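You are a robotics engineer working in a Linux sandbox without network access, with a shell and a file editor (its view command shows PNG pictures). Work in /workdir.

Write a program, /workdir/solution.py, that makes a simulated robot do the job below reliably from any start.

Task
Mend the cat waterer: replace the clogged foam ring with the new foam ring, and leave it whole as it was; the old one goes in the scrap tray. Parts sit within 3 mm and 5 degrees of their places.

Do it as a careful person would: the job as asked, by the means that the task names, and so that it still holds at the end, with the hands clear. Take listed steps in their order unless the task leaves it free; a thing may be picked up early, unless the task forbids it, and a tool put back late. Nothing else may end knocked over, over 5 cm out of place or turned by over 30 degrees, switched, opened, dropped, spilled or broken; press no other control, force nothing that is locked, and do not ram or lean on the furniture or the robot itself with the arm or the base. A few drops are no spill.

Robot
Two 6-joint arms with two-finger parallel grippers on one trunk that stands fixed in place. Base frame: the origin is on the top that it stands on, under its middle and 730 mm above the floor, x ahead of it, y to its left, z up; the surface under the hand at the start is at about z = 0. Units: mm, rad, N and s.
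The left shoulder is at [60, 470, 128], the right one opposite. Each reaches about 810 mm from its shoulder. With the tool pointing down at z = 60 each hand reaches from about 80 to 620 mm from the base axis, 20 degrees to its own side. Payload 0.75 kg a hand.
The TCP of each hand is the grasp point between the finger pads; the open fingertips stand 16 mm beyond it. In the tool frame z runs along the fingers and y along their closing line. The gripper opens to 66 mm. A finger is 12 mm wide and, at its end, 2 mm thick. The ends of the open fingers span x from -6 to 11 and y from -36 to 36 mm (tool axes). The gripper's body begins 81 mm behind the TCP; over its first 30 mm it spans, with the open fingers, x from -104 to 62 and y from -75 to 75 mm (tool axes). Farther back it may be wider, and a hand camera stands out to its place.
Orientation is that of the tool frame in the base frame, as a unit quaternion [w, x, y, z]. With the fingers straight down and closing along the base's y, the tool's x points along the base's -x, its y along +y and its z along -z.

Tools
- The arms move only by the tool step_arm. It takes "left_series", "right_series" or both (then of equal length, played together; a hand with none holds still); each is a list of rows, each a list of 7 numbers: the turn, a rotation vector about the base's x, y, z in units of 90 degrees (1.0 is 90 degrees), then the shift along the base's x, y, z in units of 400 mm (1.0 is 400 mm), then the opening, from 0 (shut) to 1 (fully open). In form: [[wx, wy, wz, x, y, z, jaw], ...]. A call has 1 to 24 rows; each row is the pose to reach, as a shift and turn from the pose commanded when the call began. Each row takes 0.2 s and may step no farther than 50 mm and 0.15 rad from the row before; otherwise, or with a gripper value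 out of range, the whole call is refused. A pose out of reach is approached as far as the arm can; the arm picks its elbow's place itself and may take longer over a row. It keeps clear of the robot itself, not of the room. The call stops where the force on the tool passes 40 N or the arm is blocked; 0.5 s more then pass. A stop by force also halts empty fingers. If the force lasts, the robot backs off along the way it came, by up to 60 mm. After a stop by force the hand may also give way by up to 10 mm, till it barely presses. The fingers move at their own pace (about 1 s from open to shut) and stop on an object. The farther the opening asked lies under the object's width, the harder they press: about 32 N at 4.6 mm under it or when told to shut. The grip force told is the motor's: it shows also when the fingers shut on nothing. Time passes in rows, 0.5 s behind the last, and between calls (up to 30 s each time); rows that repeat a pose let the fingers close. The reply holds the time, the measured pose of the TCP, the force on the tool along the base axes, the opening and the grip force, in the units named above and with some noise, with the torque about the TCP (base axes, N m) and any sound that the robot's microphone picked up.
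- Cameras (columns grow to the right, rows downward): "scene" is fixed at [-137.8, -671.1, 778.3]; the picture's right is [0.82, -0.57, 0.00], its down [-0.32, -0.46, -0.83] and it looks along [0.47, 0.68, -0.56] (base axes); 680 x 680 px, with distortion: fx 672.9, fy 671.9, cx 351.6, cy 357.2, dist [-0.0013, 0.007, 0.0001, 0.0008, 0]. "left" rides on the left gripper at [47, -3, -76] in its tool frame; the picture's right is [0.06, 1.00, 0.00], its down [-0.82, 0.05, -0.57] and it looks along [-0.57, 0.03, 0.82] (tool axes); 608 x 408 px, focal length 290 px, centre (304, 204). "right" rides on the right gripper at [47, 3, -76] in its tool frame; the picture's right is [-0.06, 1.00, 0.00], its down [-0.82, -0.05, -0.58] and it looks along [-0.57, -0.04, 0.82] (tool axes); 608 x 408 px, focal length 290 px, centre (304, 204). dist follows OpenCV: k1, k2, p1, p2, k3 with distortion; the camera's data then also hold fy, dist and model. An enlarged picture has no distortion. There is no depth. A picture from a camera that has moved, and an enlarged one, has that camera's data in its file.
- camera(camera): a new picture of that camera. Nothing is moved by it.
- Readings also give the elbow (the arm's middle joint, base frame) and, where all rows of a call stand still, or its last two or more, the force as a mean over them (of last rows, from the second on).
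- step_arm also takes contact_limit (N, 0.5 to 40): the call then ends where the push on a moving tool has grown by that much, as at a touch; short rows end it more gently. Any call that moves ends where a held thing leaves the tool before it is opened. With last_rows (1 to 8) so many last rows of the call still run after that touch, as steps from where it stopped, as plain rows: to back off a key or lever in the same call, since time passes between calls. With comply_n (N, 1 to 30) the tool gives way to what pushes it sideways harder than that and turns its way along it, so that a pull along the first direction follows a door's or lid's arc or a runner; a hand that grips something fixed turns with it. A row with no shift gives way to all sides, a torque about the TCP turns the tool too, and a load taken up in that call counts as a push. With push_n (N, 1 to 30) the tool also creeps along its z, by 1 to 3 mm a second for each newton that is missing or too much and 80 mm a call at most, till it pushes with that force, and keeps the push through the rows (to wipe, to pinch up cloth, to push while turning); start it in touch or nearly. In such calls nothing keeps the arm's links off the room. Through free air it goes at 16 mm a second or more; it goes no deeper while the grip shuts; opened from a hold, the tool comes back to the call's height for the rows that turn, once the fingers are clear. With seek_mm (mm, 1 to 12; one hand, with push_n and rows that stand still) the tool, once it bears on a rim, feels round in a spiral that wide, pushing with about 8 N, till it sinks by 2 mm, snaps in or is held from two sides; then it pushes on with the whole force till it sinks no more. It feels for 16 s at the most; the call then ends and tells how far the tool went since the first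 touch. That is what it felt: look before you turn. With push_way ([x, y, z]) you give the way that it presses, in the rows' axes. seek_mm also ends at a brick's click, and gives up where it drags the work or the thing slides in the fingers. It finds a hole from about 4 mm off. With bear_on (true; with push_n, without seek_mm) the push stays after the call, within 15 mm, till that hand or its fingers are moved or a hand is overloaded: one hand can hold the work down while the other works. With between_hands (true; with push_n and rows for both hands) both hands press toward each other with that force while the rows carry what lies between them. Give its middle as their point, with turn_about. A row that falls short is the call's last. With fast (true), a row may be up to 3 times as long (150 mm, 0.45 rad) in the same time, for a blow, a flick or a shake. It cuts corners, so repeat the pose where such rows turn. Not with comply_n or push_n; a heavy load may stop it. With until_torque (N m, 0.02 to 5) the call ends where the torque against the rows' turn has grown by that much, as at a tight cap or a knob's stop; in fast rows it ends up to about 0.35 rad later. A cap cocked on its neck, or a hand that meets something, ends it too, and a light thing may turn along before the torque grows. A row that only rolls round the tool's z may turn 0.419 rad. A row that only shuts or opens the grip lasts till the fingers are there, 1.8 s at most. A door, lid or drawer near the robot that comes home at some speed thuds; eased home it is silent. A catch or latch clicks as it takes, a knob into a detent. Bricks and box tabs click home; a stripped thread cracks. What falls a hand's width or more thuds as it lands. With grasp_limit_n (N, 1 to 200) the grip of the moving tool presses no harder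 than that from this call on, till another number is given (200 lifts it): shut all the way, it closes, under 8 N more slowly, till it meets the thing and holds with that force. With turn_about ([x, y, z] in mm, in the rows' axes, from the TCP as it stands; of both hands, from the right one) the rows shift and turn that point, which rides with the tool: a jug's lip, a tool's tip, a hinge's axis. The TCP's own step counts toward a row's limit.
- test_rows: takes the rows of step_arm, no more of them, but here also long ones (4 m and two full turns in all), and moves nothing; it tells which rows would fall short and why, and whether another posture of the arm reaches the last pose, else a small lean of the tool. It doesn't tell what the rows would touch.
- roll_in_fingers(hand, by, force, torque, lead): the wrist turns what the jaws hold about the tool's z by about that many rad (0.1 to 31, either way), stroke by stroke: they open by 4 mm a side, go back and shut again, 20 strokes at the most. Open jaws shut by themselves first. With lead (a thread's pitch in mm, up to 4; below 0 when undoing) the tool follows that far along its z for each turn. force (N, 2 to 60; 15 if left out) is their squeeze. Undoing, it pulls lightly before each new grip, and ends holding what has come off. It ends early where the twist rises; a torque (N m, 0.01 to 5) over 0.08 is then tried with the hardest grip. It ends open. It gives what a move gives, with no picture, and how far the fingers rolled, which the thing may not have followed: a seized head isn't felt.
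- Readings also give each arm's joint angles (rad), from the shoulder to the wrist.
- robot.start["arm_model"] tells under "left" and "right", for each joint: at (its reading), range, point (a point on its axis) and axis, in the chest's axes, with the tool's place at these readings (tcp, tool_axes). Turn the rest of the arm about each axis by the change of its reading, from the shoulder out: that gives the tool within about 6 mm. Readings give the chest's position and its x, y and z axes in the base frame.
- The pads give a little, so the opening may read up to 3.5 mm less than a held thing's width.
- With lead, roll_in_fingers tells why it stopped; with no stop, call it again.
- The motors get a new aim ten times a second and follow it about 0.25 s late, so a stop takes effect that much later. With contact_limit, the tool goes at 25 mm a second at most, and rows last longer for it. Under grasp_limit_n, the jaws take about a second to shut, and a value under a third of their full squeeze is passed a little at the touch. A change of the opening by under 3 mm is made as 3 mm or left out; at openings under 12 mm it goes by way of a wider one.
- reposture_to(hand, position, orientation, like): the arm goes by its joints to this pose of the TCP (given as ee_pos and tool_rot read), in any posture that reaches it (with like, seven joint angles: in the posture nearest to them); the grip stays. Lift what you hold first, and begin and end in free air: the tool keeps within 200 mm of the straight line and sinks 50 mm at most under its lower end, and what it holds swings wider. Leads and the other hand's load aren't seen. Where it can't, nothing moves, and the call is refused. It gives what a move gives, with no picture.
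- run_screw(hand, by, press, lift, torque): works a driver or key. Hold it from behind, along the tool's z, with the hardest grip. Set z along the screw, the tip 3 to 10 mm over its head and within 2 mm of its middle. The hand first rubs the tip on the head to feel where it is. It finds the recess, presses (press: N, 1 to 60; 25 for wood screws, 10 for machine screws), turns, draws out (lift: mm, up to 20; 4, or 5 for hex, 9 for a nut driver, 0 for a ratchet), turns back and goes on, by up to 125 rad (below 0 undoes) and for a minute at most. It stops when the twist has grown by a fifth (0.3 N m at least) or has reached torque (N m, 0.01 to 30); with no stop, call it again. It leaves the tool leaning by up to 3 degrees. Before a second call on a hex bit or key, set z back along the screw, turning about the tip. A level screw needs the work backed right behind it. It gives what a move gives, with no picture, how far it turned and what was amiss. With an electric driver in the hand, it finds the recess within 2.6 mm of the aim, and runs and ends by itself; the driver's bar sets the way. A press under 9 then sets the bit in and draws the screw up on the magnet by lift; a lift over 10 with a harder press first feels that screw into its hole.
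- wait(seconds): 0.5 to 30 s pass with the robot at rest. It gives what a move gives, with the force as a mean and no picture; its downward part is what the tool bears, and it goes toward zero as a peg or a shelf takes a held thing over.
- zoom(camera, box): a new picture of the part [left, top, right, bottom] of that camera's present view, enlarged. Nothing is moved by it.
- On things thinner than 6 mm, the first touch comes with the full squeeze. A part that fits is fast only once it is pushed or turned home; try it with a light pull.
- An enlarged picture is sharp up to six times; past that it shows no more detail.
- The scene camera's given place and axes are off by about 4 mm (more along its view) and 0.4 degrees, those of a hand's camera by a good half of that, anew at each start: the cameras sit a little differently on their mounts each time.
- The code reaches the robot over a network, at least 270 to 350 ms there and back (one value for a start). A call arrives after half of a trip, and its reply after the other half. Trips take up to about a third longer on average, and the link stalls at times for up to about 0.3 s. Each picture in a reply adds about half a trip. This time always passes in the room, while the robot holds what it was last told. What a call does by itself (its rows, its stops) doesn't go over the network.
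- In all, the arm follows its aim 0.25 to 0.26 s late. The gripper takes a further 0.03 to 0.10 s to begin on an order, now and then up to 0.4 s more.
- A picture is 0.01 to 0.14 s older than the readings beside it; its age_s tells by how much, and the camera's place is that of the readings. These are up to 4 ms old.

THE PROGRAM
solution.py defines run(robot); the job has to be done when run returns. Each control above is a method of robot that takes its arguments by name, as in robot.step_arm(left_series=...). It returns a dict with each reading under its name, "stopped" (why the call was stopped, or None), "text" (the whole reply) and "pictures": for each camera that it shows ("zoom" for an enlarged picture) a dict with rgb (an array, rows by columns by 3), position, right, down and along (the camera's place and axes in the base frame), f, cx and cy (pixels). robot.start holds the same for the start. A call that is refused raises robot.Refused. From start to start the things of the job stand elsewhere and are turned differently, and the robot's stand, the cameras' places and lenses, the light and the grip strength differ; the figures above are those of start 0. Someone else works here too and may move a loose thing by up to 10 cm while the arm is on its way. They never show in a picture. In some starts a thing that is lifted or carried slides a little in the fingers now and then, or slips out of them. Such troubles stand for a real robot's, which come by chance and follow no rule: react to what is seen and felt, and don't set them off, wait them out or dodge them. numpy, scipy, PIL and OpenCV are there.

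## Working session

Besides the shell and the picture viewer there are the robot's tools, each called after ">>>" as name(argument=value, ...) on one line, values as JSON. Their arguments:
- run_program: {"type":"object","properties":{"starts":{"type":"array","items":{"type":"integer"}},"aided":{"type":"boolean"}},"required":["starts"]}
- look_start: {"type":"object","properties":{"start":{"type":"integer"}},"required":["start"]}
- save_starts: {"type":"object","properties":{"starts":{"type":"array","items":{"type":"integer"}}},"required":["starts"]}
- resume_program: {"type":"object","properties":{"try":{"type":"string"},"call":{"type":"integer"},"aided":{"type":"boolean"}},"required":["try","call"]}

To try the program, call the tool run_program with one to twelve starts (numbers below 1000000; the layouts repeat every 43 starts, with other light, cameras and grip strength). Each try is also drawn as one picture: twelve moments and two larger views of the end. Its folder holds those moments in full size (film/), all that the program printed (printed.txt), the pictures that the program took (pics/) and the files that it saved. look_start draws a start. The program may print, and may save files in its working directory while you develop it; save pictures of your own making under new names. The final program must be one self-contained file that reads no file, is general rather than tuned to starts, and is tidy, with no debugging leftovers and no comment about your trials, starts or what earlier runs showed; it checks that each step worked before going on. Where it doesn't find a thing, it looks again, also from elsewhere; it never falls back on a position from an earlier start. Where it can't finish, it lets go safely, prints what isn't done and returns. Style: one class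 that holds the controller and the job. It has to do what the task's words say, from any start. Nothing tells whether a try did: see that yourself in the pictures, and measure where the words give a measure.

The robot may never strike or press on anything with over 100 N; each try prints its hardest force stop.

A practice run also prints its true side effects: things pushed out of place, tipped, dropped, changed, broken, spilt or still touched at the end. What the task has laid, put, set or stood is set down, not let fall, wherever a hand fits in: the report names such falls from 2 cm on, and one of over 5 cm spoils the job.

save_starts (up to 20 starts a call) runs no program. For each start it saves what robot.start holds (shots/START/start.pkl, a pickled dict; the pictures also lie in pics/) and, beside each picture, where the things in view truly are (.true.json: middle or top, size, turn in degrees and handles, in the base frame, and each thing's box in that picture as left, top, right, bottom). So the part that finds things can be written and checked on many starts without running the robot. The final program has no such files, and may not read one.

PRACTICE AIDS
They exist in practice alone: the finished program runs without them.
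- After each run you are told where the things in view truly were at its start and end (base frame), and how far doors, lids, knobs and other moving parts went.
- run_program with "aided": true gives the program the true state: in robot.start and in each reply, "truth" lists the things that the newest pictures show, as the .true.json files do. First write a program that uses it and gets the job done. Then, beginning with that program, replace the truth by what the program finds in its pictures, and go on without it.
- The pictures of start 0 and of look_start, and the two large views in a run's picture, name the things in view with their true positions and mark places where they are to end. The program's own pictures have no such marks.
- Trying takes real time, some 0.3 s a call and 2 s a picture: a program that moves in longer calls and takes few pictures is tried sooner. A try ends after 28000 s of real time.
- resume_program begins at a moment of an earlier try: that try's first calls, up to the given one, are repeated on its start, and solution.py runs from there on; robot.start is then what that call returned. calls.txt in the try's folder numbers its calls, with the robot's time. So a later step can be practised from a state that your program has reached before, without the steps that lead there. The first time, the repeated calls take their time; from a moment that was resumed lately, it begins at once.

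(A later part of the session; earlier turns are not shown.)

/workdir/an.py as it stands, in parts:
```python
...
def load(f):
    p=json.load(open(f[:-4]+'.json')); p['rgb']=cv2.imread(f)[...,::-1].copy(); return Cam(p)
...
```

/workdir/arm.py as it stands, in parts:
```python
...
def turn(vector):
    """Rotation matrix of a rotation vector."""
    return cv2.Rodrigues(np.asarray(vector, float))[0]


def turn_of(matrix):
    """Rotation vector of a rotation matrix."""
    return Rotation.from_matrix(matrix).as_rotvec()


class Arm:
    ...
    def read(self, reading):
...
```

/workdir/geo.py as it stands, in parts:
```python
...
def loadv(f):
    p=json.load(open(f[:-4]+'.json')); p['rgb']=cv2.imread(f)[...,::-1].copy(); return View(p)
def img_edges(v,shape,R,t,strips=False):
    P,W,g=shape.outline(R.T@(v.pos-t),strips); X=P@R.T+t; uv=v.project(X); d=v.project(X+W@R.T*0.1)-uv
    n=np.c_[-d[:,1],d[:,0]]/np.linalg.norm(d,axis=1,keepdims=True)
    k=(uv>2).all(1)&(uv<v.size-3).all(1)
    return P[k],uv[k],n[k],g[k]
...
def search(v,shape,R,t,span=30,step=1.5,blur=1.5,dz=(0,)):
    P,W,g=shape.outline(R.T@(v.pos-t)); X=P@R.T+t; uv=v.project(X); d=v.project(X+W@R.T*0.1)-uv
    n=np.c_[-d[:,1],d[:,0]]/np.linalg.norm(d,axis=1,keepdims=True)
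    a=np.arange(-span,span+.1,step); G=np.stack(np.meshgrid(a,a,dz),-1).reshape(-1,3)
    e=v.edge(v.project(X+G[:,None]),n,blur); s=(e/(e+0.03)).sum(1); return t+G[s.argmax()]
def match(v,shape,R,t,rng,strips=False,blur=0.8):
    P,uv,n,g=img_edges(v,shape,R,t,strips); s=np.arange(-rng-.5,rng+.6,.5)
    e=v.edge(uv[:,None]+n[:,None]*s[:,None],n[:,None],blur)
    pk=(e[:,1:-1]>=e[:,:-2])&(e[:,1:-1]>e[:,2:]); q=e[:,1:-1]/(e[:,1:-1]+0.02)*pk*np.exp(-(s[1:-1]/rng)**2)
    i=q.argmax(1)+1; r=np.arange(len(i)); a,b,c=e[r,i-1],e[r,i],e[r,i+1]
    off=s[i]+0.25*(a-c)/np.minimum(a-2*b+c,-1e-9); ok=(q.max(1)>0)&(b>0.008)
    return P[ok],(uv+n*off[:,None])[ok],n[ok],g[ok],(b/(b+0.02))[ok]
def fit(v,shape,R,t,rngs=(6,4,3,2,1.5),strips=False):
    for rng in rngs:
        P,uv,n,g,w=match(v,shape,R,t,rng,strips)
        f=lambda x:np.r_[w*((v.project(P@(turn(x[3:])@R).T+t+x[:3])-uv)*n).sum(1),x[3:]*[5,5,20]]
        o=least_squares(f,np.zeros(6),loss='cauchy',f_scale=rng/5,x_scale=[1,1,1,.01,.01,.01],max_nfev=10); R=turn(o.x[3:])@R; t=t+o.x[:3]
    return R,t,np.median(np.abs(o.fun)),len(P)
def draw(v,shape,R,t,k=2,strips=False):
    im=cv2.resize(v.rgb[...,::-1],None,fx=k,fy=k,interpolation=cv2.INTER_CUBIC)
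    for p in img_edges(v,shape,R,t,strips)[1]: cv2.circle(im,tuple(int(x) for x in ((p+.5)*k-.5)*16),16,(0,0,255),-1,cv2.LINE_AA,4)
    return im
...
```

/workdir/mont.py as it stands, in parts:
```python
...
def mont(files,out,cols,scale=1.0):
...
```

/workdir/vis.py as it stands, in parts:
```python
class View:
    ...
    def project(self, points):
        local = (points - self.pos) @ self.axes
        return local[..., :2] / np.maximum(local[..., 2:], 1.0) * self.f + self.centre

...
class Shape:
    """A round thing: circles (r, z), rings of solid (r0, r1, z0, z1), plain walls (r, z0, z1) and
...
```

```bash
cd /workdir && cat vis.py && cat geo.py && ls runs && nproc && free -g
```

```text
class View:
    """A picture together with the place and axes of its camera."""

    def __init__(self, picture):
        self.rgb = np.ascontiguousarray(picture["rgb"], np.uint8)
        self.pos = np.array(picture["position"], float)
        self.axes = Rotation.from_matrix(np.array([picture["right"], picture["down"], picture["along"]]).T).as_matrix()
        self.f = float(picture["f"])
        self.centre = np.array([picture["cx"], picture["cy"]]) - 0.5
        self.size = np.array(self.rgb.shape[1::-1])
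        self.free = np.ones(self.rgb.shape[:2], np.float32)
        self.slopes = {}

    def project(self, points):
        local = (points - self.pos) @ self.axes
        return local[..., :2] / np.maximum(local[..., 2:], 1.0) * self.f + self.centre

    def on_level(self, pixels, z):
        """Where the rays through these pixels meet the height z."""
        flat = (np.asarray(pixels, float) - self.centre) / self.f
        rays = flat @ self.axes[:, :2].T + self.axes[:, 2]
        return self.pos + rays * (z - self.pos[2]) / np.minimum(rays[..., 2:], -1e-3)

    def sample(self, image, pixels):
        """Values of an image at these pixels; zero outside it."""
        flat = np.clip(pixels, -9, 9999).reshape(-1, 2).astype(np.float32)
        padded = np.resize(flat, (len(flat) // 1000 + 1, 1000, 2))
        values = cv2.remap(image, padded, None, cv2.INTER_LINEAR)
        return values.reshape(-1, *image.shape[2:])[:len(flat)].reshape(*pixels.shape[:-1], *image.shape[2:])

    def edge(self, pixels, normals, blur):
        """Strength of the change of colour across these normals."""
        if blur not in self.slopes:
            smooth = cv2.GaussianBlur(self.rgb.astype(np.float32), (0, 0), blur)
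            dx, dy = (cv2.Sobel(smooth, -1, i, 1 - i, scale=blur / 8) for i in (1, 0))
            gain = self.free / (cv2.GaussianBlur(smooth.mean(2), (0, 0), 8) + 30) ** 2
            self.slopes[blur] = np.dstack([(dx * dx).mean(2), (dx * dy).mean(2), (dy * dy).mean(2)]) * gain[..., None]
        tensor, nx, ny = self.sample(self.slopes[blur], pixels), normals[..., 0], normals[..., 1]
        across = tensor[..., 0] * nx * nx + 2 * tensor[..., 1] * nx * ny + tensor[..., 2] * ny * ny
        along = tensor[..., 0] + tensor[..., 2] - across
        return np.sqrt(np.maximum(across - 2 * along, 0))


class Shape:
    """A round thing: circles (r, z), rings of solid (r0, r1, z0, z1), plain walls (r, z0, z1) and
    rows of radial strips (count, r0, r1, z, width); z counts from its foot."""

    def __init__(self, circles=(), solids=(), walls=(), strips=()):
        self.circles, self.solids, self.walls, self.strips = list(circles), list(solids), list(walls), list(strips)

    def __add__(self, other):
        return Shape(self.circles + other.circles, self.solids + other.solids,
                     self.walls + other.walls, self.strips + other.strips)

    def raised(self, h):
        return Shape([(r, z + h) for r, z in self.circles], [(a, b, z0 + h, z1 + h) for a, b, z0, z1 in self.solids],
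                     [(r, z0 + h, z1 + h) for r, z0, z1 in self.walls],
                     [(n, a, b, z + h, w) for n, a, b, z, w in self.strips])

    def hidden(self, points, eye):
        """Which points the thing's own body hides from the eye."""
        ray, out = eye - points, np.zeros(len(points), bool)
        rise = np.where(np.abs(ray[:, 2]) < 1e-6, 1e-6, ray[:, 2])
        nearest = -(points[:, :2] * ray[:, :2]).sum(1) / ((ray[:, :2] ** 2).sum(1) + 1e-9)
        for r0, r1, z0, z1 in self.solids:
            ends = np.sort((np.array([[z0 + 0.6], [z1 - 0.6]]) - points[:, 2]) / rise, axis=0).clip(0, 1)
            a, b, c = (np.linalg.norm(points[:, :2] + ray[:, :2] * s[:, None], axis=1)
                       for s in (*ends, nearest.clip(*ends)))
            out |= (ends[1] > ends[0]) & (c < r1 - 0.3) & (np.maximum(a, b) > r0 + 0.3)
        return out

    def outline(self, eye, strips=False):
        """Points on the edges that the eye sees, their directions, and the number of each one's edge."""
        points, ways = [], []
        for r, z in self.circles:
            a = np.linspace(0, 2 * np.pi, int(np.clip(2.4 * r, 30, 150)), endpoint=False)
            points.append(np.c_[r * np.cos(a), r * np.sin(a), 0 * a + z])
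            ways.append(np.c_[-np.sin(a), np.cos(a), 0 * a])
        for r, z0, z1 in self.walls:
            z = np.tile(np.arange(z0 + 1, z1 - 1, 2.0), 2)
            side = np.arccos(min(1, r / max(np.hypot(*eye[:2]), 1e-6)))
            a = np.arctan2(eye[1], eye[0]) + np.repeat([side, -side], len(z) // 2)
            keep = slice(len(z) if side > 0.5 else 0)
            points.append(np.c_[r * np.cos(a), r * np.sin(a), z][keep])
            ways.append(np.tile(UP, (len(z), 1))[keep])
        for count, r0, r1, z, width in self.strips if strips else ():
            a, r, s = (g.ravel() for g in np.meshgrid(np.arange(count) * 2 * np.pi / count,
                                                      np.linspace(r0, r1, 5)[1:-1], [-width / 2, width / 2]))
            points.append(np.c_[r * np.cos(a) - s * np.sin(a), r * np.sin(a) + s * np.cos(a), 0 * a + z])
            ways.append(np.c_[np.cos(a), np.sin(a), 0 * a])
        group = np.repeat(np.arange(len(points)), [len(p) for p in points])
        points, ways = np.vstack(points), np.vstack(ways)
        seen = ~self.hidden(points, eye)
        return points[seen], ways[seen], group[seen]
exec(open('arm.py').read()); exec(open('vis.py').read())
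import json,pickle,glob
from scipy.optimize import least_squares
np.set_printoptions(precision=2,suppress=True,linewidth=200)
def loadv(f):
    p=json.load(open(f[:-4]+'.json')); p['rgb']=cv2.imread(f)[...,::-1].copy(); return View(p)
def img_edges(v,shape,R,t,strips=False):
    P,W,g=shape.outline(R.T@(v.pos-t),strips); X=P@R.T+t; uv=v.project(X); d=v.project(X+W@R.T*0.1)-uv
    n=np.c_[-d[:,1],d[:,0]]/np.linalg.norm(d,axis=1,keepdims=True)
    k=(uv>2).all(1)&(uv<v.size-3).all(1)
    return P[k],uv[k],n[k],g[k]
def score(v,shape,R,t,blur):
    P,uv,n,g=img_edges(v,shape,R,t); e=v.edge(uv,n,blur); return (e/(e+0.03)).sum()
def search(v,shape,R,t,span=30,step=1.5,blur=1.5,dz=(0,)):
    P,W,g=shape.outline(R.T@(v.pos-t)); X=P@R.T+t; uv=v.project(X); d=v.project(X+W@R.T*0.1)-uv
    n=np.c_[-d[:,1],d[:,0]]/np.linalg.norm(d,axis=1,keepdims=True)
    a=np.arange(-span,span+.1,step); G=np.stack(np.meshgrid(a,a,dz),-1).reshape(-1,3)
    e=v.edge(v.project(X+G[:,None]),n,blur); s=(e/(e+0.03)).sum(1); return t+G[s.argmax()]
def match(v,shape,R,t,rng,strips=False,blur=0.8):
    P,uv,n,g=img_edges(v,shape,R,t,strips); s=np.arange(-rng-.5,rng+.6,.5)
    e=v.edge(uv[:,None]+n[:,None]*s[:,None],n[:,None],blur)
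    pk=(e[:,1:-1]>=e[:,:-2])&(e[:,1:-1]>e[:,2:]); q=e[:,1:-1]/(e[:,1:-1]+0.02)*pk*np.exp(-(s[1:-1]/rng)**2)
    i=q.argmax(1)+1; r=np.arange(len(i)); a,b,c=e[r,i-1],e[r,i],e[r,i+1]
    off=s[i]+0.25*(a-c)/np.minimum(a-2*b+c,-1e-9); ok=(q.max(1)>0)&(b>0.008)
    return P[ok],(uv+n*off[:,None])[ok],n[ok],g[ok],(b/(b+0.02))[ok]
def fit(v,shape,R,t,rngs=(6,4,3,2,1.5),strips=False):
    for rng in rngs:
        P,uv,n,g,w=match(v,shape,R,t,rng,strips)
        f=lambda x:np.r_[w*((v.project(P@(turn(x[3:])@R).T+t+x[:3])-uv)*n).sum(1),x[3:]*[5,5,20]]
        o=least_squares(f,np.zeros(6),loss='cauchy',f_scale=rng/5,x_scale=[1,1,1,.01,.01,.01],max_nfev=10); R=turn(o.x[3:])@R; t=t+o.x[:3]
    return R,t,np.median(np.abs(o.fun)),len(P)
def draw(v,shape,R,t,k=2,strips=False):
    im=cv2.resize(v.rgb[...,::-1],None,fx=k,fy=k,interpolation=cv2.INTER_CUBIC)
    for p in img_edges(v,shape,R,t,strips)[1]: cv2.circle(im,tuple(int(x) for x in ((p+.5)*k-.5)*16),16,(0,0,255),-1,cv2.LINE_AA,4)
    return im
def rzmap(views,zr=(0,150),rmax=90,res=0.25):
    r=np.arange(2,rmax,res); z=np.arange(*zr,res*2); a=np.linspace(0,2*np.pi,72,endpoint=False)
    M=0
    for v,R,t in views:
        out=[]
        for zz in z:
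            P=np.stack([r[:,None]*np.cos(a),r[:,None]*np.sin(a),zz+0*r[:,None]*a],-1); X=P@R.T+t; uv=v.project(X)
            d=v.project(X+np.c_[-np.sin(a),np.cos(a),0*a]@R.T*.1)-uv; n=d[...,::-1]*[-1,1]/np.linalg.norm(d,axis=-1,keepdims=True)
            e=v.edge(uv,n,0.8); out.append((e/(e+0.03)).mean(1))
        M=M+np.array(out)
    return r,z,M/len(views)
def peaks(views,n=14,**kw):
    from scipy.ndimage import maximum_filter,uniform_filter
    r,z,M=rzmap(views,**kw); S=M-uniform_filter(M,(25,17)); k=(S==maximum_filter(S,(11,7)))
    i,j=np.nonzero(k); o=np.argsort(-S[i,j])[:n]
    return ' '.join('(%.2f,%.1f):%.2f'%(r[j[q]],z[i[q]],M[i[q],j[q]]) for q in sorted(o,key=lambda q:-r[j[q]]))
004_start17
005_start17
006_start17
007_start17
008_start17
009_start17
009_start6
010_start17
010_start6
011_start17
012_start17
013_start17
2
               total        used        free      shared  buff/cache   available
Mem:               3           0           3           0           0           3
Swap:              0           0           0
```

```bash
cd /workdir && cat mont.py && ls runs/010_start17/pics | head -40 && cat runs/010_start17/calls.txt | head -70 && ls start0 start0/pics shots/0 shots/0/pics
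```

```text
import sys,cv2,numpy as np
def mont(files,out,cols,scale=1.0):
    ims=[cv2.imread(f) if isinstance(f,str) else f for f in files]
    ims=[cv2.resize(i,None,fx=scale,fy=scale,interpolation=cv2.INTER_AREA if scale<1 else cv2.INTER_CUBIC) for i in ims]
    h=max(i.shape[0] for i in ims); w=max(i.shape[1] for i in ims)
    rows=(len(ims)+cols-1)//cols
    M=np.zeros((rows*h,cols*w,3),np.uint8)
    for k,i in enumerate(ims):
        M[k//cols*h:k//cols*h+i.shape[0],k%cols*w:k%cols*w+i.shape[1]]=i
        if isinstance(files[k],str): cv2.putText(M,files[k][-22:],(k%cols*w+3,k//cols*h+12),0,0.4,(0,255,255),1)
    cv2.imwrite(out,M)
if __name__=='__main__':
    mont(sys.argv[4:],sys.argv[1],int(sys.argv[2]),float(sys.argv[3]))
000_left.json
000_left.png
000_right.json
000_right.png
000_scene.json
000_scene.png
003_left.json
003_left.png
010_left.json
010_left.png
016_left.json
016_left.png
023_left.json
023_left.png
030_left.json
030_left.png
037_left.json
037_left.png
043_left.json
043_left.png
046_left.json
046_left.png
054_left.json
054_left.png
059_left.json
059_left.png
061_left.json
061_left.png
068_left.json
068_left.png
075_left.json
075_left.png
082_left.json
082_left.png
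089_left.json
089_left.png
1 2.9 s step_arm
2 4.1 s step_arm
3 4.5 s camera
4 5.7 s step_arm
5 6.8 s step_arm
6 7.9 s step_arm
7 9.0 s step_arm
8 10.0 s step_arm
9 10.4 s camera
10 11.7 s step_arm
11 12.8 s step_arm
12 13.8 s step_arm
13 14.9 s step_arm
14 15.3 s camera
15 16.5 s step_arm
16 17.6 s step_arm
17 18.7 s step_arm
18 19.8 s step_arm
19 20.9 s step_arm
20 21.2 s camera
21 22.5 s step_arm
22 23.6 s step_arm
23 24.6 s step_arm
24 25.8 s step_arm
25 26.8 s step_arm
26 27.2 s camera
27 28.5 s step_arm
28 29.6 s step_arm
29 30.6 s step_arm
30 31.7 s step_arm
31 32.8 s step_arm
32 33.1 s camera
33 34.4 s step_arm
34 35.5 s step_arm
35 36.6 s step_arm
36 37.8 s step_arm
37 38.1 s camera
38 39.4 s step_arm
39 40.5 s step_arm
40 40.8 s camera
41 42.7 s step_arm
42 43.8 s step_arm
43 44.8 s step_arm
44 45.9 s step_arm
45 47.0 s step_arm
46 47.3 s camera
47 49.0 s step_arm
48 50.0 s step_arm
49 51.1 s step_arm
50 51.5 s camera
51 53.1 s step_arm
52 53.5 s camera
53 55.4 s step_arm
54 56.5 s step_arm
55 57.5 s step_arm
56 58.6 s step_arm
57 59.7 s step_arm
58 60.0 s camera
59 62.0 s step_arm
60 63.0 s step_arm
61 64.1 s step_arm
62 65.2 s step_arm
63 66.2 s step_arm
64 66.6 s camera
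65 68.5 s step_arm
66 69.5 s step_arm
67 70.6 s step_arm
68 71.7 s step_arm
69 72.7 s step_arm
70 73.1 s camera
shots/0:
pics
start.pkl

shots/0/pics:
000_left.json
000_left.png
000_left.true.json
000_right.json
000_right.png
000_right.true.json
000_scene.json
000_scene.png
000_scene.true.json

start0:
pics

start0/pics:
000_left.json
000_left.png
000_right.json
000_right.png
000_scene.json
000_scene.png
```

View /workdir/start0/pics/000_scene.png

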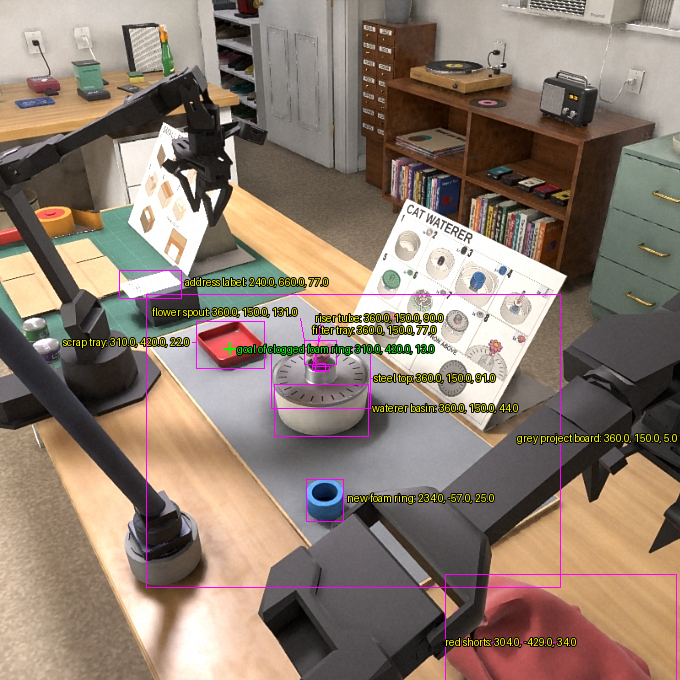

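```bash
cd /workdir && for r in 005 006 007 008 011 012 013; do echo $r: $(ls runs/${r}_start17/pics | grep png | tr '\n' ' '); done; cat exp.py; cat an.py | head -70
```

```text
005: 000_left.png 000_right.png 000_scene.png 003_left.png 007_left.png 010_left.png 011_zoom.png 014_left.png 015_zoom.png 018_left.png 055_right.png 057_zoom.png
006: 000_left.png 000_right.png 000_scene.png 004_right.png 005_zoom.png 011_left.png 013_left.png 014_zoom.png 017_left.png 018_zoom.png 027_left.png 028_zoom.png
007: 029_zoom.png 030_right.png 038_left.png 040_left.png 043_left.png 044_zoom.png 047_left.png 051_left.png 060_left.png 061_zoom.png 069_left.png 071_left.png 074_left.png 075_zoom.png 078_left.png 082_left.png 091_left.png 092_zoom.png
008: 064_zoom.png 069_left.png 070_zoom.png 074_left.png 078_left.png 084_left.png 085_right.png 086_zoom.png 095_left.png 097_left.png 100_left.png 101_zoom.png 105_left.png 109_left.png 114_left.png 115_zoom.png 124_left.png 126_left.png 128_left.png 129_zoom.png 134_left.png 137_left.png 142_left.png 143_zoom.png 151_left.png 154_left.png 156_left.png 157_zoom.png 158_zoom.png
011: 161_zoom.png 165_left.png 169_left.png 171_left.png 173_left.png 175_left.png 178_left.png 189_left.png
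012: 162_zoom.png 166_right.png 170_right.png 172_left.png 174_right.png 175_scene.png 177_right.png 179_left.png 183_left.png 187_scene.png 198_left.png 200_left.png
013: 202_left.png 215_left.png 218_left.png 220_left.png 222_left.png 224_left.png 225_zoom.png 229_left.png 231_left.png 233_left.png 235_left.png 236_zoom.png 237_left.png 241_left.png 244_left.png 246_left.png 251_left.png 254_right.png
R=turn(np.radians([-1.9,2.3,1.7]))@DOWN
def views(d,a,C,zs=(0,)):
    for dx,dy,z in ((-45,0,190),(-70,40,170),(-20,-40,175),(0,0,150)):
        d.move(a,[C[0]+dx,C[1]+dy,z+zs[0]],R,jaw=1); d.cam('left')
    d.zoom('left',[204,20,404,154])
def put(d,a,xy,z,zc,name,jaw=1):
    d.move(a,[*xy,zc],R); d.move(a,[*xy,z+12],R); d.move(a,[*xy,z+6],R,step=3)
    d.move(a,[*xy,z-8],R,step=1.5,contact_limit=4); d.show(a,'touch',R)
    d.grip(a,jaw); d.move(a,a.pos+[0,0,50],R); d.tr(name)
def run(robot):
    d=D(robot); a=d.L; b=d.R; a.jaw=b.jaw=0
    RR=Rz(90)@Ry(-55)@DOWN; C=np.array([355.,141.5])
    push(d,b,[0,0,10]); d.grip(b,0.6); d.move(b,b.pos+[0,-40,50],RR); d.move(b,[330,-70,200],RR,jaw=1)
    put(d,a,(215,480),109-48+9,175,'riser',0.6)
    d.move(a,[215,480,170],R); views(d,a,(215,480),(-20,))
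    d.move(a,[300,300,200],R); views(d,a,C); d.tr('ring','pump','basin')
    d.settle(a,[*C,100],R,it=3,tol=1); d.cam('left')
    d.move(a,[*C,45],R,step=8,contact_limit=8); d.show(a,'down',R); d.cam('left')
    d.grip(a,0,grasp_limit_n=8); d.show(a,'shut',R); d.cam('left')
    for z in (50,60,75,90):
        d.move(a,[*C,z],R,step=3,hold=2); d.show(a,'lift',R)
    d.tr('ring','pump','basin')
    d.move(a,[*C,135],R,step=8,hold=2); d.show(a,'lift',R); d.tr('ring','pump','basin',c='right')
    d.save()
import numpy as np, cv2, pickle, json, glob
from scipy.spatial.transform import Rotation as Rot
from scipy.optimize import least_squares
np.set_printoptions(precision=2,suppress=True,linewidth=200)
DOWN=np.diag([-1.,1,-1])
def orth(M):
    u,_,vt=np.linalg.svd(M); return u@vt
class Cam:
    def __init__(s,p):
        s.rgb=p['rgb']; s.t=np.array(p['position'],float); s.R=orth(np.array([p['right'],p['down'],p['along']]).T); s.f=p['f']; s.c=np.array([p['cx'],p['cy']])
    def moved(s,x):
        import copy; c=copy.copy(s); c.t=s.t+x[:3]; c.R=Rot.from_rotvec(x[3:6]).as_matrix()@s.R; return c
    def proj(s,X):
        d=(np.array(X)-s.t)@s.R; return d[...,:2]/d[...,2:]*s.f+s.c-0.5
    def ray(s,uv):
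        uv=np.array(uv,float); return np.concatenate([(uv+0.5-s.c)/s.f,np.ones(uv.shape[:-1]+(1,))],-1)@s.R.T
    def onz(s,uv,z):
        r=s.ray(uv); return s.t+r*((z-s.t[2])/r[...,2:])
def load(f):
    p=json.load(open(f[:-4]+'.json')); p['rgb']=cv2.imread(f)[...,::-1].copy(); return Cam(p)
def toolR(r,h):
    q=r[h+'_tool_rot']; return Rot.from_quat([q[1],q[2],q[3],q[0]]).as_matrix()
def slots(c):
    g=cv2.cvtColor(c.rgb,cv2.COLOR_RGB2GRAY).astype(np.float32)
    k=int(c.f/290*7)|1
    bg=cv2.morphologyEx(cv2.GaussianBlur(g,(0,0),0.7),cv2.MORPH_CLOSE,np.ones((k,k),np.uint8))
    d=1-g/(bg+1)
    n,l,st,ce=cv2.connectedComponentsWithStats((d>0.25).astype(np.uint8))
    out=[]
    for i in range(1,n):
        if 8<st[i,4]<3000:
            m=cv2.dilate((l==i).astype(np.uint8),np.ones((3,3)))>0
            y,x=np.nonzero(m); w=np.clip(d[m],0,1); out.append([x@w/w.sum(),y@w/w.sum(),st[i,4]])
    return np.array(out)
def yellow(c):
    hsv=cv2.cvtColor(c.rgb,cv2.COLOR_RGB2HSV); m=((hsv[...,0]>18)&(hsv[...,0]<35)&(hsv[...,1]>130)).astype(np.uint8)
    n,l,st,ce=cv2.connectedComponentsWithStats(m); return st[1:],ce[1:]
def pnp_top(c,C=(360,150),rs=68,zs=77,zf=143.5,verbose=True):
    C=np.array(C,float); a=np.radians(np.arange(24)*15); M=np.c_[C[0]+rs*np.cos(a),C[1]+rs*np.sin(a),np.full(24,zs)]
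    S=slots(c)[:,:2]; P=c.onz(S,zs)[:,:2]
    best=None
    for dx in np.arange(-40,41,2):
        for dy in np.arange(-40,41,2):
            sc=np.exp(-(np.linalg.norm(P-C-[dx,dy],axis=1)-rs)**2/8).sum()
            if best is None or sc>best[0]: best=(sc,dx,dy)
    x=np.array([-best[1],-best[2],0,0,0,0.])
    st,ce=yellow(c); i=np.argmin(np.linalg.norm(ce-c.moved(x).proj([*C,zf]),axis=1)+1e3*(st[:,4]<15)); Y=ce[i]
    for tol in (7,4,2,1.2):
        Q=c.moved(x).onz(S,zs); D=np.linalg.norm(Q[None]-M[:,None],axis=2); j=D.argmin(1); k=D.min(1)<tol
        f=lambda x:np.r_[(c.moved(x).proj(M[k])-S[j[k]]).ravel(),c.moved(x).proj([*C,zf])-Y]
        o=least_squares(f,x,loss='soft_l1',f_scale=0.3,x_scale=[1,1,1,.005,.005,.005]); x=o.x
    if verbose: print('n',k.sum(),'rms %.2f'%np.sqrt(np.mean(o.fun**2)),'dcam',x[:3],'drot',np.degrees(x[3:]),end=' ')
    return x
def jac(m,q):
    R=np.eye(3); t=np.zeros(3); ax=[];pt=[]
    for a,p,q0,qi in zip(np.array(m['axis']),np.array(m['point']),m['at'],q):
        A=R@a; P=R@p+t; ax.append(A); pt.append(P)
        Q=Rot.from_rotvec(A*(qi-q0)).as_matrix(); R=Q@R; t=Q@(t-P)+P
    tcp=R@np.array(m['tcp'])+t
    J=np.array([np.r_[np.cross(A,tcp-P),A] for A,P in zip(ax,pt)]).T
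    return J[:,[0,1,3,4,5,6]],tcp
```

```bash
cd /workdir && python3 mont.py m.png 3 0.85 runs/005_start17/pics/010_left.png runs/007_start17/pics/040_left.png runs/008_start17/pics/069_left.png runs/008_start17/pics/097_left.png runs/008_start17/pics/126_left.png runs/013_start17/pics/229_left.png runs/013_start17/pics/235_left.png runs/013_start17/pics/236_zoom.png runs/013_start17/pics/220_left.png
```

```text
(no output)
```

View /workdir/m.png

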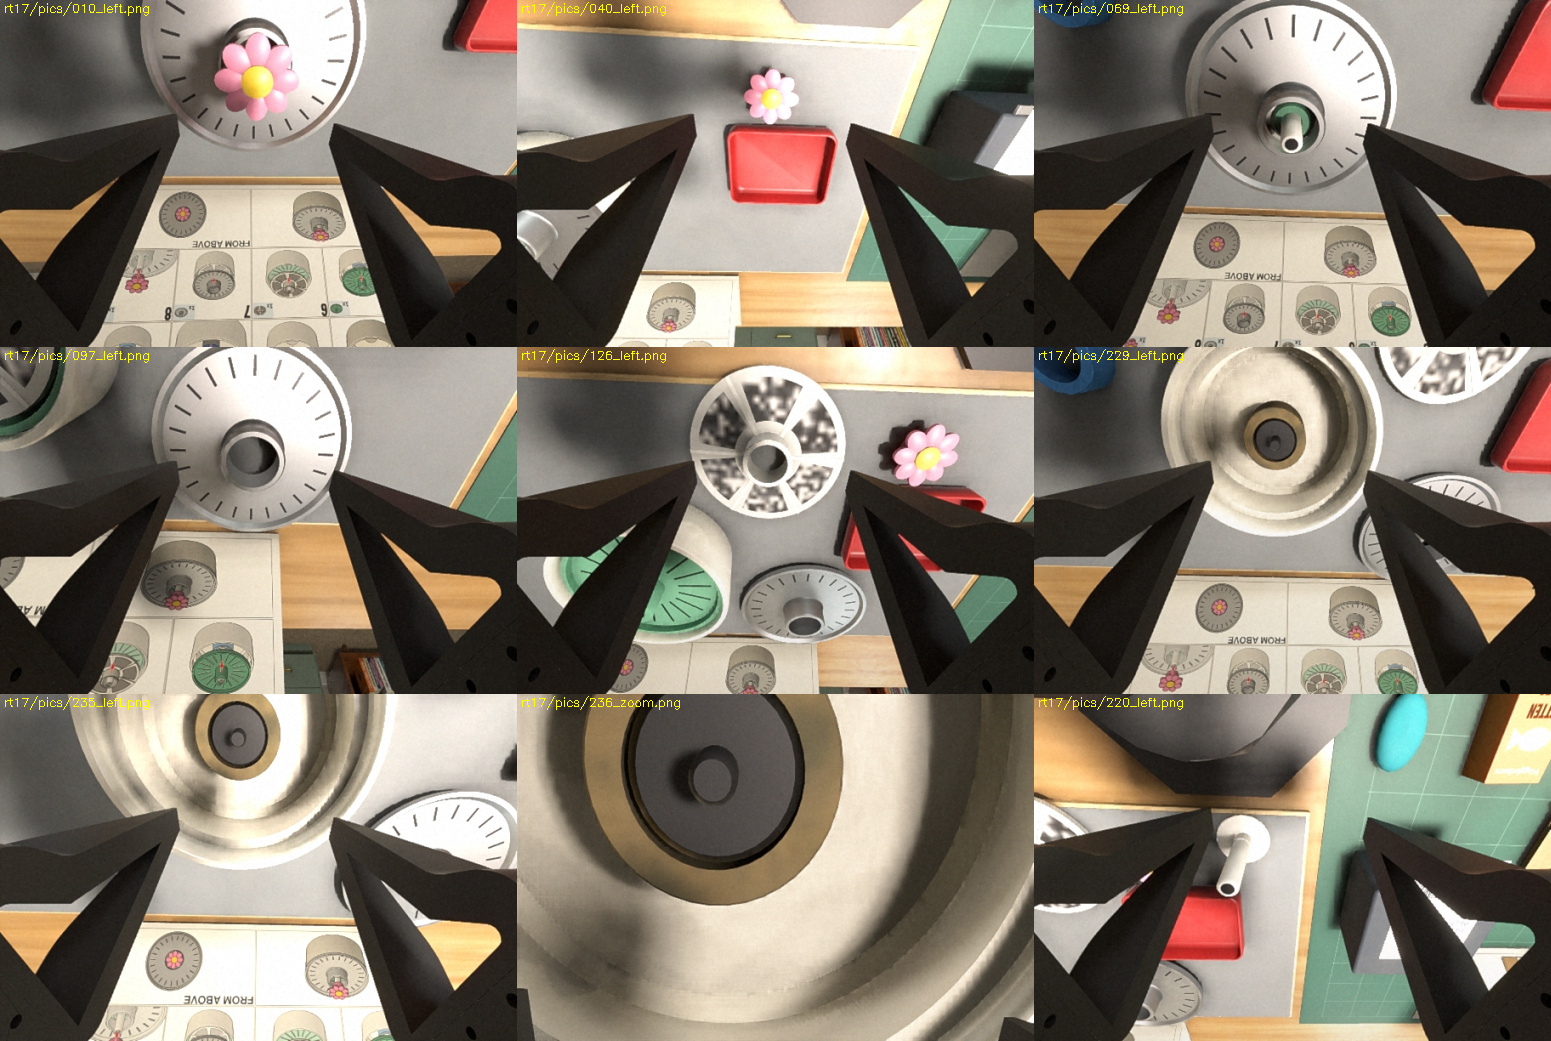

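```bash
cd /workdir && cat g2.py && python3 - <<'E'
import pickle,json
seen={}
for r in ('005','008','013'):
    try: L=pickle.load(open(f'runs/{r}_start17/log.pkl','rb'))
    except Exception as e: print(r,e); continue
    for tag,x in L:
        for t in x.get('truth',[]) or []:
            seen.setdefault(t['name'],t)
for k,t in seen.items(): print({a:b for a,b in t.items() if a not in('box',)})
E
tail -20 runs/013_start17/printed.txt | cut -c1-260
```

```text
exec(open('geo.py').read())
from mont import mont
E=turn(np.radians([-2.2,2.8,0]))
def go(files,shape,C,name,z0=0,span=12,**kw):
    V=[];ims=[]
    for f in files:
        v=loadv('runs/'+f+'.png'); t=np.array([*C,z0-3.]); piv=v.pos+v.axes[:,2]*89; t=piv+E@(t-piv)
        t=search(v,shape,E,t,span=span,step=1,dz=np.arange(-4,5,2)); R,t,res,n=fit(v,shape,E,t,rngs=(4,3,2,1.5)); V.append((v,R,t))
        print(f,np.degrees(turn_of(R)),piv+R.T@(t-piv),'%.2f'%res,n); ims.append(draw(v,shape,R,t,1))
    print(name,peaks(V,**kw)); return ims
P8='008_start17/pics/'
basin=Shape([(85,79)]); top=Shape([(4.5,131)])
steel=Shape([(86,85),(82.3,85),(21.7,109),(25.5,109)])
ims=go([P8+x for x in ('069_left','070_zoom','074_left','078_left')]+['007_start17/pics/044_zoom'],steel+top,(358,151),'steel',zr=(70,135),n=16)[1:2]
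ims+=go([P8+x for x in ('095_left','097_left')],steel,(458,325),'steel park',-64,zr=(70,115),n=12)[:1]
ims+=go([P8+x for x in ('124_left','126_left')],Shape([(68,69),(20.5,91),(16.5,91)]),(233,271),'carbon park',-54,zr=(60,100),n=10)[:1]
ims+=go([P8+x for x in ('151_left','154_left')],Shape([(76.5,71),(72,71),(15,95),(8.5,95)]),(91,201),'tray park',-59,span=20,zr=(55,100),n=10)[:1]
ims+=go(['013_start17/pics/'+x for x in ('229_left','231_left','233_left','235_left')],Shape([(85,79),(28,47),(70,59)]),(333,130),'ring',zr=(5,90),n=16)[2:3]
ims+=go(['013_start17/pics/'+x for x in ('236_zoom',)],Shape([(85,79),(28,47),(70,59),(18,47),(4,63)]),(333,130),'ring',zr=(30,70),rmax=32,n=8)
mont(ims,'m.png',3,0.85)
008 [Errno 2] No such file or directory: 'runs/008_start17/log.pkl'
{'name': 'new foam ring', 'centre': [277.0, -39.0, 25.0], 'size': [56.0, 56.0, 32.0], 'yaw': 26.0, 'tilt': 0, 'foot_top_z': [9.0, 41.0]}
{'name': 'filter tray', 'centre': [360.0, 150.0, 77.0], 'size': [153.0, 153.0, 36.0], 'yaw': -90.0, 'tilt': 0, 'foot_top_z': [59.0, 95.0]}
{'name': 'carbon filter', 'centre': [360.0, 150.0, 77.0], 'size': [136.0, 136.0, 28.0], 'yaw': -90.0, 'tilt': 0, 'foot_top_z': [63.0, 91.0]}
{'name': 'steel top', 'centre': [360.0, 150.0, 91.0], 'size': [172.0, 172.0, 36.0], 'yaw': -90.0, 'tilt': 0, 'foot_top_z': [73.0, 109.0]}
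{'name': 'riser tube', 'centre': [360.0, 150.0, 90.0], 'size': [52.0, 49.0, 83.0], 'yaw': -90.0, 'tilt': 0, 'foot_top_z': [48.0, 131.0]}
{'name': 'flower spout', 'centre': [360.0, 150.0, 131.0], 'size': [53.0, 53.0, 28.0], 'yaw': -90.0, 'tilt': 0, 'foot_top_z': [117.0, 145.0]}
{'name': 'scrap', 'top': [310.0, 420.0, 13.0], 'size': [114.0, 94.0], 'yaw': -90.0}
{'name': 'red shorts', 'centre': [304.0, -429.0, 34.0], 'corners': [[266.0, -578.0, 2.0], [385.0, -553.0, 3.0], [359.0, -324.0, 1.0], [211.0, -355.0, 34.0]], 'top_z': 115.0, 'own_corners': [[258.0, -419.0, 1.0], [267.0, -548.0, 1.0], [371.0, -547.0, 5.0], [397.0, -399.0, 2.0]], 'lies_open': 0.18, 'neck': [324.0, -505.0, 1.0]}
{'name': 'scrap tray', 'centre': [310.0, 420.0, 22.0], 'size': [120.0, 100.0, 25.0], 'yaw': -90.0, 'tilt': 0, 'foot_top_z': [9.0, 34.0]}
{'name': 'waterer basin', 'centre': [360.0, 150.0, 44.0], 'size': [170.0, 170.0, 70.0], 'yaw': -90.0, 'tilt': 0, 'foot_top_z': [9.0, 79.0]}
{'name': 'grey project board', 'centre': [360.0, 150.0, 5.0], 'size': [800.0, 370.0, 9.0], 'yaw': -90.0, 'tilt': 0, 'foot_top_z': [0.0, 9.0]}
{'name': 'address label', 'centre': [240.0, 660.0, 77.0], 'size': [76.0, 114.0, 0.0], 'yaw': -90.0, 'tilt': 0, 'foot_top_z': [77.0, 78.0]}
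{'name': 'cat waterer leaflet', 'centre': [657.0, 150.0, 133.0], 'size': [420.0, 193.0, 265.0], 'yaw': -90.0, 'tilt': 0, 'foot_top_z': [0.0, 265.0]}
{'name': 'clogged foam ring', 'centre': [355.0, 141.0, 31.0], 'size': [56.0, 56.0, 32.0], 'yaw': -97.0, 'tilt': 0, 'foot_top_z': [15.0, 47.0]}
{'name': 'label feeder', 'centre': [266.0, 660.0, 40.0], 'size': [120.0, 118.0, 75.0], 'yaw': -90.0, 'tilt': 0, 'foot_top_z': [2.0, 77.0]}
{'name': 'toy fish', 'centre': [97.0, 615.0, 13.0], 'size': [74.0, 34.0, 22.0], 'yaw': -5.0, 'tilt': 0, 'foot_top_z': [2.0, 24.0]}
{'name': 'treat box', 'centre': [98.0, 705.0, 18.0], 'size': [45.0, 75.0, 32.0], 'yaw': -87.0, 'tilt': 0, 'foot_top_z': [2.0, 34.0]}
{'name': 'pate can', 'centre': [-5.0, 615.0, 17.0], 'size': [53.0, 52.0, 30.0], 'yaw': -90.0, 'tilt': 0, 'foot_top_z': [2.0, 32.0]}
{'name': 'catnip tin', 'centre': [-5.0, 705.0, 20.0], 'size': [48.0, 47.0, 36.0], 'yaw': -90.0, 'tilt': 0, 'foot_top_z': [2.0, 38.0]}
{'name': 'cordless pump', 'centre': [333.0, 130.0, 38.0], 'size': [38.0, 38.0, 45.0], 'yaw': -81.0, 'tilt': 0, 'foot_top_z': [15.0, 60.0]}
touch p [212.9 479.2  70. ] rot [-0.1  0.1 -0.1] F [-1.1  0.3 -0.3] T [-0.02, -0.1, 0.0] gap 14.5 30.2 stopped in row 6 (left hand): the force on the tool changed by as much 
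      [('riser tube', [204.0, 486.0, 51.0], -98.0, 0)]
      [('new foam ring', [277.0, -39.0, 25.0], 26.0, 0), ('cordless pump', [333.0, 130.0, 38.0], -81.0, 0), ('clogged foam ring', [334.0, 129.0, 31.0], -84.0, 0), ('waterer basin', [333.0, 130.0, 44.0], -81.0, 0)]
down p [353.6 140.4  59.7] rot [-0.3 -0.   0.3] F [-0.6 -0.2  2.5] T [-0.18, -0.04, 0.01] gap 66.0 0.0 stopped in row 8 (left hand): the force on the tool changed by as much 
shut p [356.6 140.2  65.3] rot [-0.4 -0.7  0.4] F [ 0.5 -0.1  0.8] T [0.0, 0.01, 0.01] gap 0.0 23.7  
lift p [357.4 140.3  60. ] rot [-0.9 -1.3 -0.2] F [-0.6  0.2  3.6] T [-0.04, 0.0, 0.01] gap 0.0 23.5  
lift p [357.  140.5  60.9] rot [-0.3 -0.3  0.5] F [0.2 1.4 2.2] T [-0.02, -0.12, 0.01] gap 0.0 23.4  
lift p [351.7 139.3  72.5] rot [ 0.3  0.4 -0.2] F [ 0.7  0.1 -2. ] T [-0.06, -0.01, 0.02] gap 0.0 23.6  
lift p [354.9 140.8  89.9] rot [ 0.1  0.3 -0.3] F [-0.4  0.  -2.4] T [-0.1, -0.07, -0.01] gap 0.0 23.7  
      [('new foam ring', [277.0, -39.0, 25.0], 26.0, 0), ('cordless pump', [333.0, 130.0, 38.0], -81.0, 0), ('clogged foam ring', [332.0, 130.0, 31.0], -79.0, 0), ('waterer basin', [333.0, 130.0, 44.0], -81.0, 0)]
lift p [355.7 140.4 134. ] rot [-0.  -0.  -0.1] F [ 0.5 -1.2 -2.3] T [-0.07, -0.04, -0.01] gap 0.0 23.4  
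      [('new foam ring', [277.0, -39.0, 25.0], 26.0, 0), ('cordless pump', [333.0, 130.0, 38.0], -81.0, 0), ('clogged foam ring', [332.0, 130.0, 31.0], -79.0, 0), ('waterer basin', [333.0, 130.0, 44.0], -81.0, 0)]
```

```bash
cd /workdir && python3 mont.py m.png 3 0.85 runs/007_start17/pics/044_zoom.png runs/008_start17/pics/101_zoom.png runs/008_start17/pics/129_zoom.png runs/008_start17/pics/157_zoom.png runs/008_start17/pics/158_zoom.png runs/012_start17/pics/170_right.png
```

```text
(no output)
```

View /workdir/m.png

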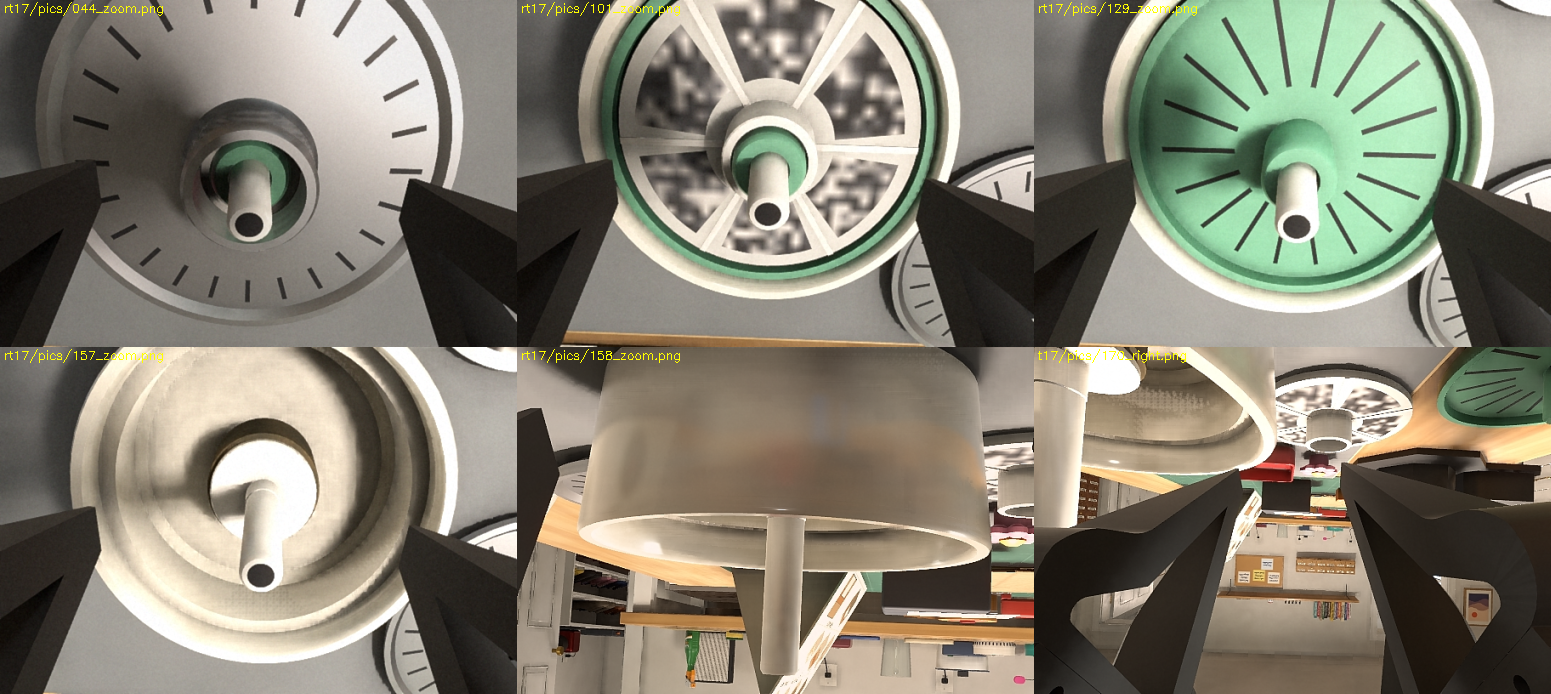

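```bash
cd /workdir && cat > ba.py <<'E'
exec(open('geo.py').read())
from mont import mont
from scipy.sparse import lil_matrix
def mask(v):
    g=cv2.GaussianBlur(v.rgb.max(2),(0,0),1.5); d=cv2.morphologyEx((g<55).astype(np.uint8),cv2.MORPH_OPEN,np.ones((7,7)))
    n,l=cv2.connectedComponents(d); ids=set(l[-1,:])|set(l[200:,0])|set(l[200:,-1]); m=np.isin(l,[i for i in ids if i])
    v.free=1-cv2.dilate(m.astype(np.float32),np.ones((9,9))); return v
E0=turn(np.radians([-2.2,2.8,0]))
def start(f,shape,C,z0=0,span=14,E=E0):
    v=mask(loadv('runs/'+f+'.png')); t=np.array([*C,z0-2.]); piv=v.pos+v.axes[:,2]*89; t=piv+E@(t-piv)
    t=search(v,shape,E,t,span=span,step=1,dz=np.arange(-6,7,2)); R,t,res,n=fit(v,shape,E,t,rngs=(5,4,3,2,1.5)); return [v,R,t,f]
def ba(V,shape,fixed,rounds=(3,2,1.5,1.5),verbose=True):
    c=np.array(shape.circles,float); free=np.ones(c.shape,bool)
    for i,j in fixed: free[i,j]=False
    for rng in rounds:
        shape.circles=[tuple(x) for x in c]; M=[match(v,shape,R,t,rng*(v.f/290)**.5) for v,R,t,_ in V]
        M=[[a[m[3]<len(c)] for a in m] for m in M]; nf=free.sum()
        def f(x):
            cc=c.copy(); cc[free]+=x[:nf]; out=[]
            for k,((v,R,t,_),(P,uv,n,g,w)) in enumerate(zip(V,M)):
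                y=x[nf+6*k:nf+6*k+6]; Q=np.c_[P[:,:2]*(cc[g,0]/c[g,0])[:,None],cc[g,1]]
                out.append(w*((v.project(Q@(turn(y[3:]/100)@R).T+t+y[:3])-uv)*n).sum(1)*(290/v.f)**.5); out.append(y[5:]*.1)
            return np.concatenate(out+[x[:nf]*.05])
        o=least_squares(f,np.zeros(nf+6*len(V)),loss='cauchy',f_scale=rng/5,max_nfev=12); c[free]+=o.x[:nf]
        for k,e in enumerate(V): y=o.x[nf+6*k:nf+6*k+6]; e[1]=turn(y[3:]/100)@e[1]; e[2]=e[2]+y[:3]
    shape.circles=[tuple(x) for x in c]
    G=np.concatenate([m[3] for m in M]); r=np.concatenate([((v.project(m[0]@R.T+t)-m[1])*m[2]).sum(1)*290/v.f for (v,R,t,_),m in zip(V,M)]); W=np.concatenate([m[4] for m in M])
    A=np.concatenate([img_edges(v,shape,R,t)[3] for v,R,t,_ in V])
    for i,x in enumerate(c): print('  (%.2f, %.2f) seen %.2f w %.2f mad %.2f'%(*x,(G==i).sum()/max(1,(A==i).sum()),W[G==i].mean(),np.median(np.abs(r[G==i]))))
    if verbose:
        for v,R,t,f in V: piv=v.pos+v.axes[:,2]*89; print('   ',f[-12:],np.degrees(turn_of(R))[:2],piv+R.T@(t-piv),'cam',v.pos-t)
    return shape
E
cat > b1.py <<'E'
exec(open('ba.py').read())
P8='008_start17/pics/'
steel=Shape([(86,85),(82,85.3),(78.25,80.5),(28.5,83.5),(25.1,108.5),(21.5,108.5)],[(21.5,26,83,108.5),(82,86,73,85)])
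V=[start(P8+x,steel,(358,151)) for x in ('069_left','070_zoom','074_left','078_left')]+[start('007_start17/pics/'+x,steel,(358,151)) for x in ('044_zoom','043_left','047_left')]+[start(P8+x,steel,(458,325),-64) for x in ('095_left','097_left')]
print('steel'); ba(V,steel,[(0,0),(5,1)]); ims=[draw(*V[1][:1],steel,*V[1][1:3],1)]
basin=Shape([(84.7,79),(80,79),(78,60),(70.2,59.3),(70.5,20.5),(64,15),(27.8,47),(20,47),(18.5,47),(4,60)],[(80,85,9,79),(70.5,85,9,59),(0,28,15,47)])
V=[start('013_start17/pics/'+x,basin,(333,130)) for x in ('229_left','231_left','233_left','235_left','236_zoom','237_left')]
print('basin'); ba(V,basin,[(0,0),(0,1)]); ims+=[draw(*V[i][:1],basin,*V[i][1:3],1) for i in (2,4)]
mont(ims,'m.png',3,0.85)
E
time python3 b1.py
```

```text
steel
  (86.00, 86.38) seen 0.75 w 0.75 mad 0.10
  (81.69, 86.72) seen 0.75 w 0.78 mad 0.19
  (78.08, 81.93) seen 0.79 w 0.79 mad 0.12
  (28.47, 82.50) seen 0.94 w 0.84 mad 0.13
  (25.19, 108.18) seen 0.91 w 0.76 mad 0.21
  (21.53, 108.50) seen 0.89 w 0.81 mad 0.11
    ics/069_left [-2.3   2.58] [357.3  150.37  -1.02] cam [-69.79   4.81 284.4 ]
    ics/070_zoom [-2.35  2.53] [357.17 150.63  -1.04] cam [-69.84   4.86 284.39]
    ics/074_left [-2.46  2.42] [358.15 148.89  -1.86] cam [-35.66   5.08 212.17]
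    ics/078_left [-2.41  2.32] [358.26 148.41  -2.13] cam [-37.33   4.19 185.32]
    ics/044_zoom [-2.36  2.54] [357.6 150.8  -1.3] cam [-72.17   7.12 281.14]
    ics/043_left [-2.3   2.58] [357.66 150.51  -1.28] cam [-72.1    7.01 281.14]
    ics/047_left [-2.43  2.43] [358.74 149.1   -2.04] cam [-32.71   2.38 218.36]
    ics/095_left [-2.88  1.08] [459.02 322.78 -67.16] cam [-38.08   6.65 219.26]
    ics/097_left [-2.99  1.24] [458.43 323.   -65.67] cam [-69.32   9.41 299.36]
basin
  (84.70, 79.00) seen 0.78 w 0.80 mad 0.29
  (79.15, 79.92) seen 0.64 w 0.71 mad 0.27
  (77.65, 60.52) seen 0.75 w 0.72 mad 0.24
  (69.73, 60.20) seen 0.85 w 0.71 mad 0.20
  (69.53, 23.15) seen 0.85 w 0.69 mad 0.17
  (63.61, 17.08) seen 0.74 w 0.58 mad 0.22
  (27.43, 49.49) seen 0.91 w 0.86 mad 0.22
  (19.28, 50.31) seen 0.83 w 0.91 mad 0.21
  (19.01, 44.66) seen 0.00 w nan mad nan
  (3.86, 57.67) seen 0.78 w 0.79 mad 0.23
    ics/229_left [-2.08  2.9 ] [334.12 128.37  -4.16] cam [-57.48  15.86 270.04]
    ics/231_left [-1.99  2.91] [330.56 125.18  -3.95] cam [-84.59  56.17 252.81]
    ics/233_left [-2.07  2.83] [328.5  125.37  -3.73] cam [-32.55 -23.39 254.72]
    ics/235_left [-1.94  3.06] [334.78 127.84  -4.5 ] cam [-14.11  18.1  228.4 ]
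    ics/236_zoom [-2.23  3.03] [335.82 126.71  -4.78] cam [-14.2   18.17 228.62]
    ics/237_left [-2.03  3.04] [335.25 127.04  -4.55] cam [-14.08  18.11 228.44]<string>:29: RuntimeWarning: Mean of empty slice.
numpy/_core/_methods.py:144: RuntimeWarning: invalid value encountered in scalar divide
  ret = ret.dtype.type(ret / rcount)
numpy/_core/fromnumeric.py:3860: RuntimeWarning: Mean of empty slice.
  return _methods._mean(a, axis=axis, dtype=dtype,

real	0m8.600s
user	0m10.068s
sys	0m1.504s
```

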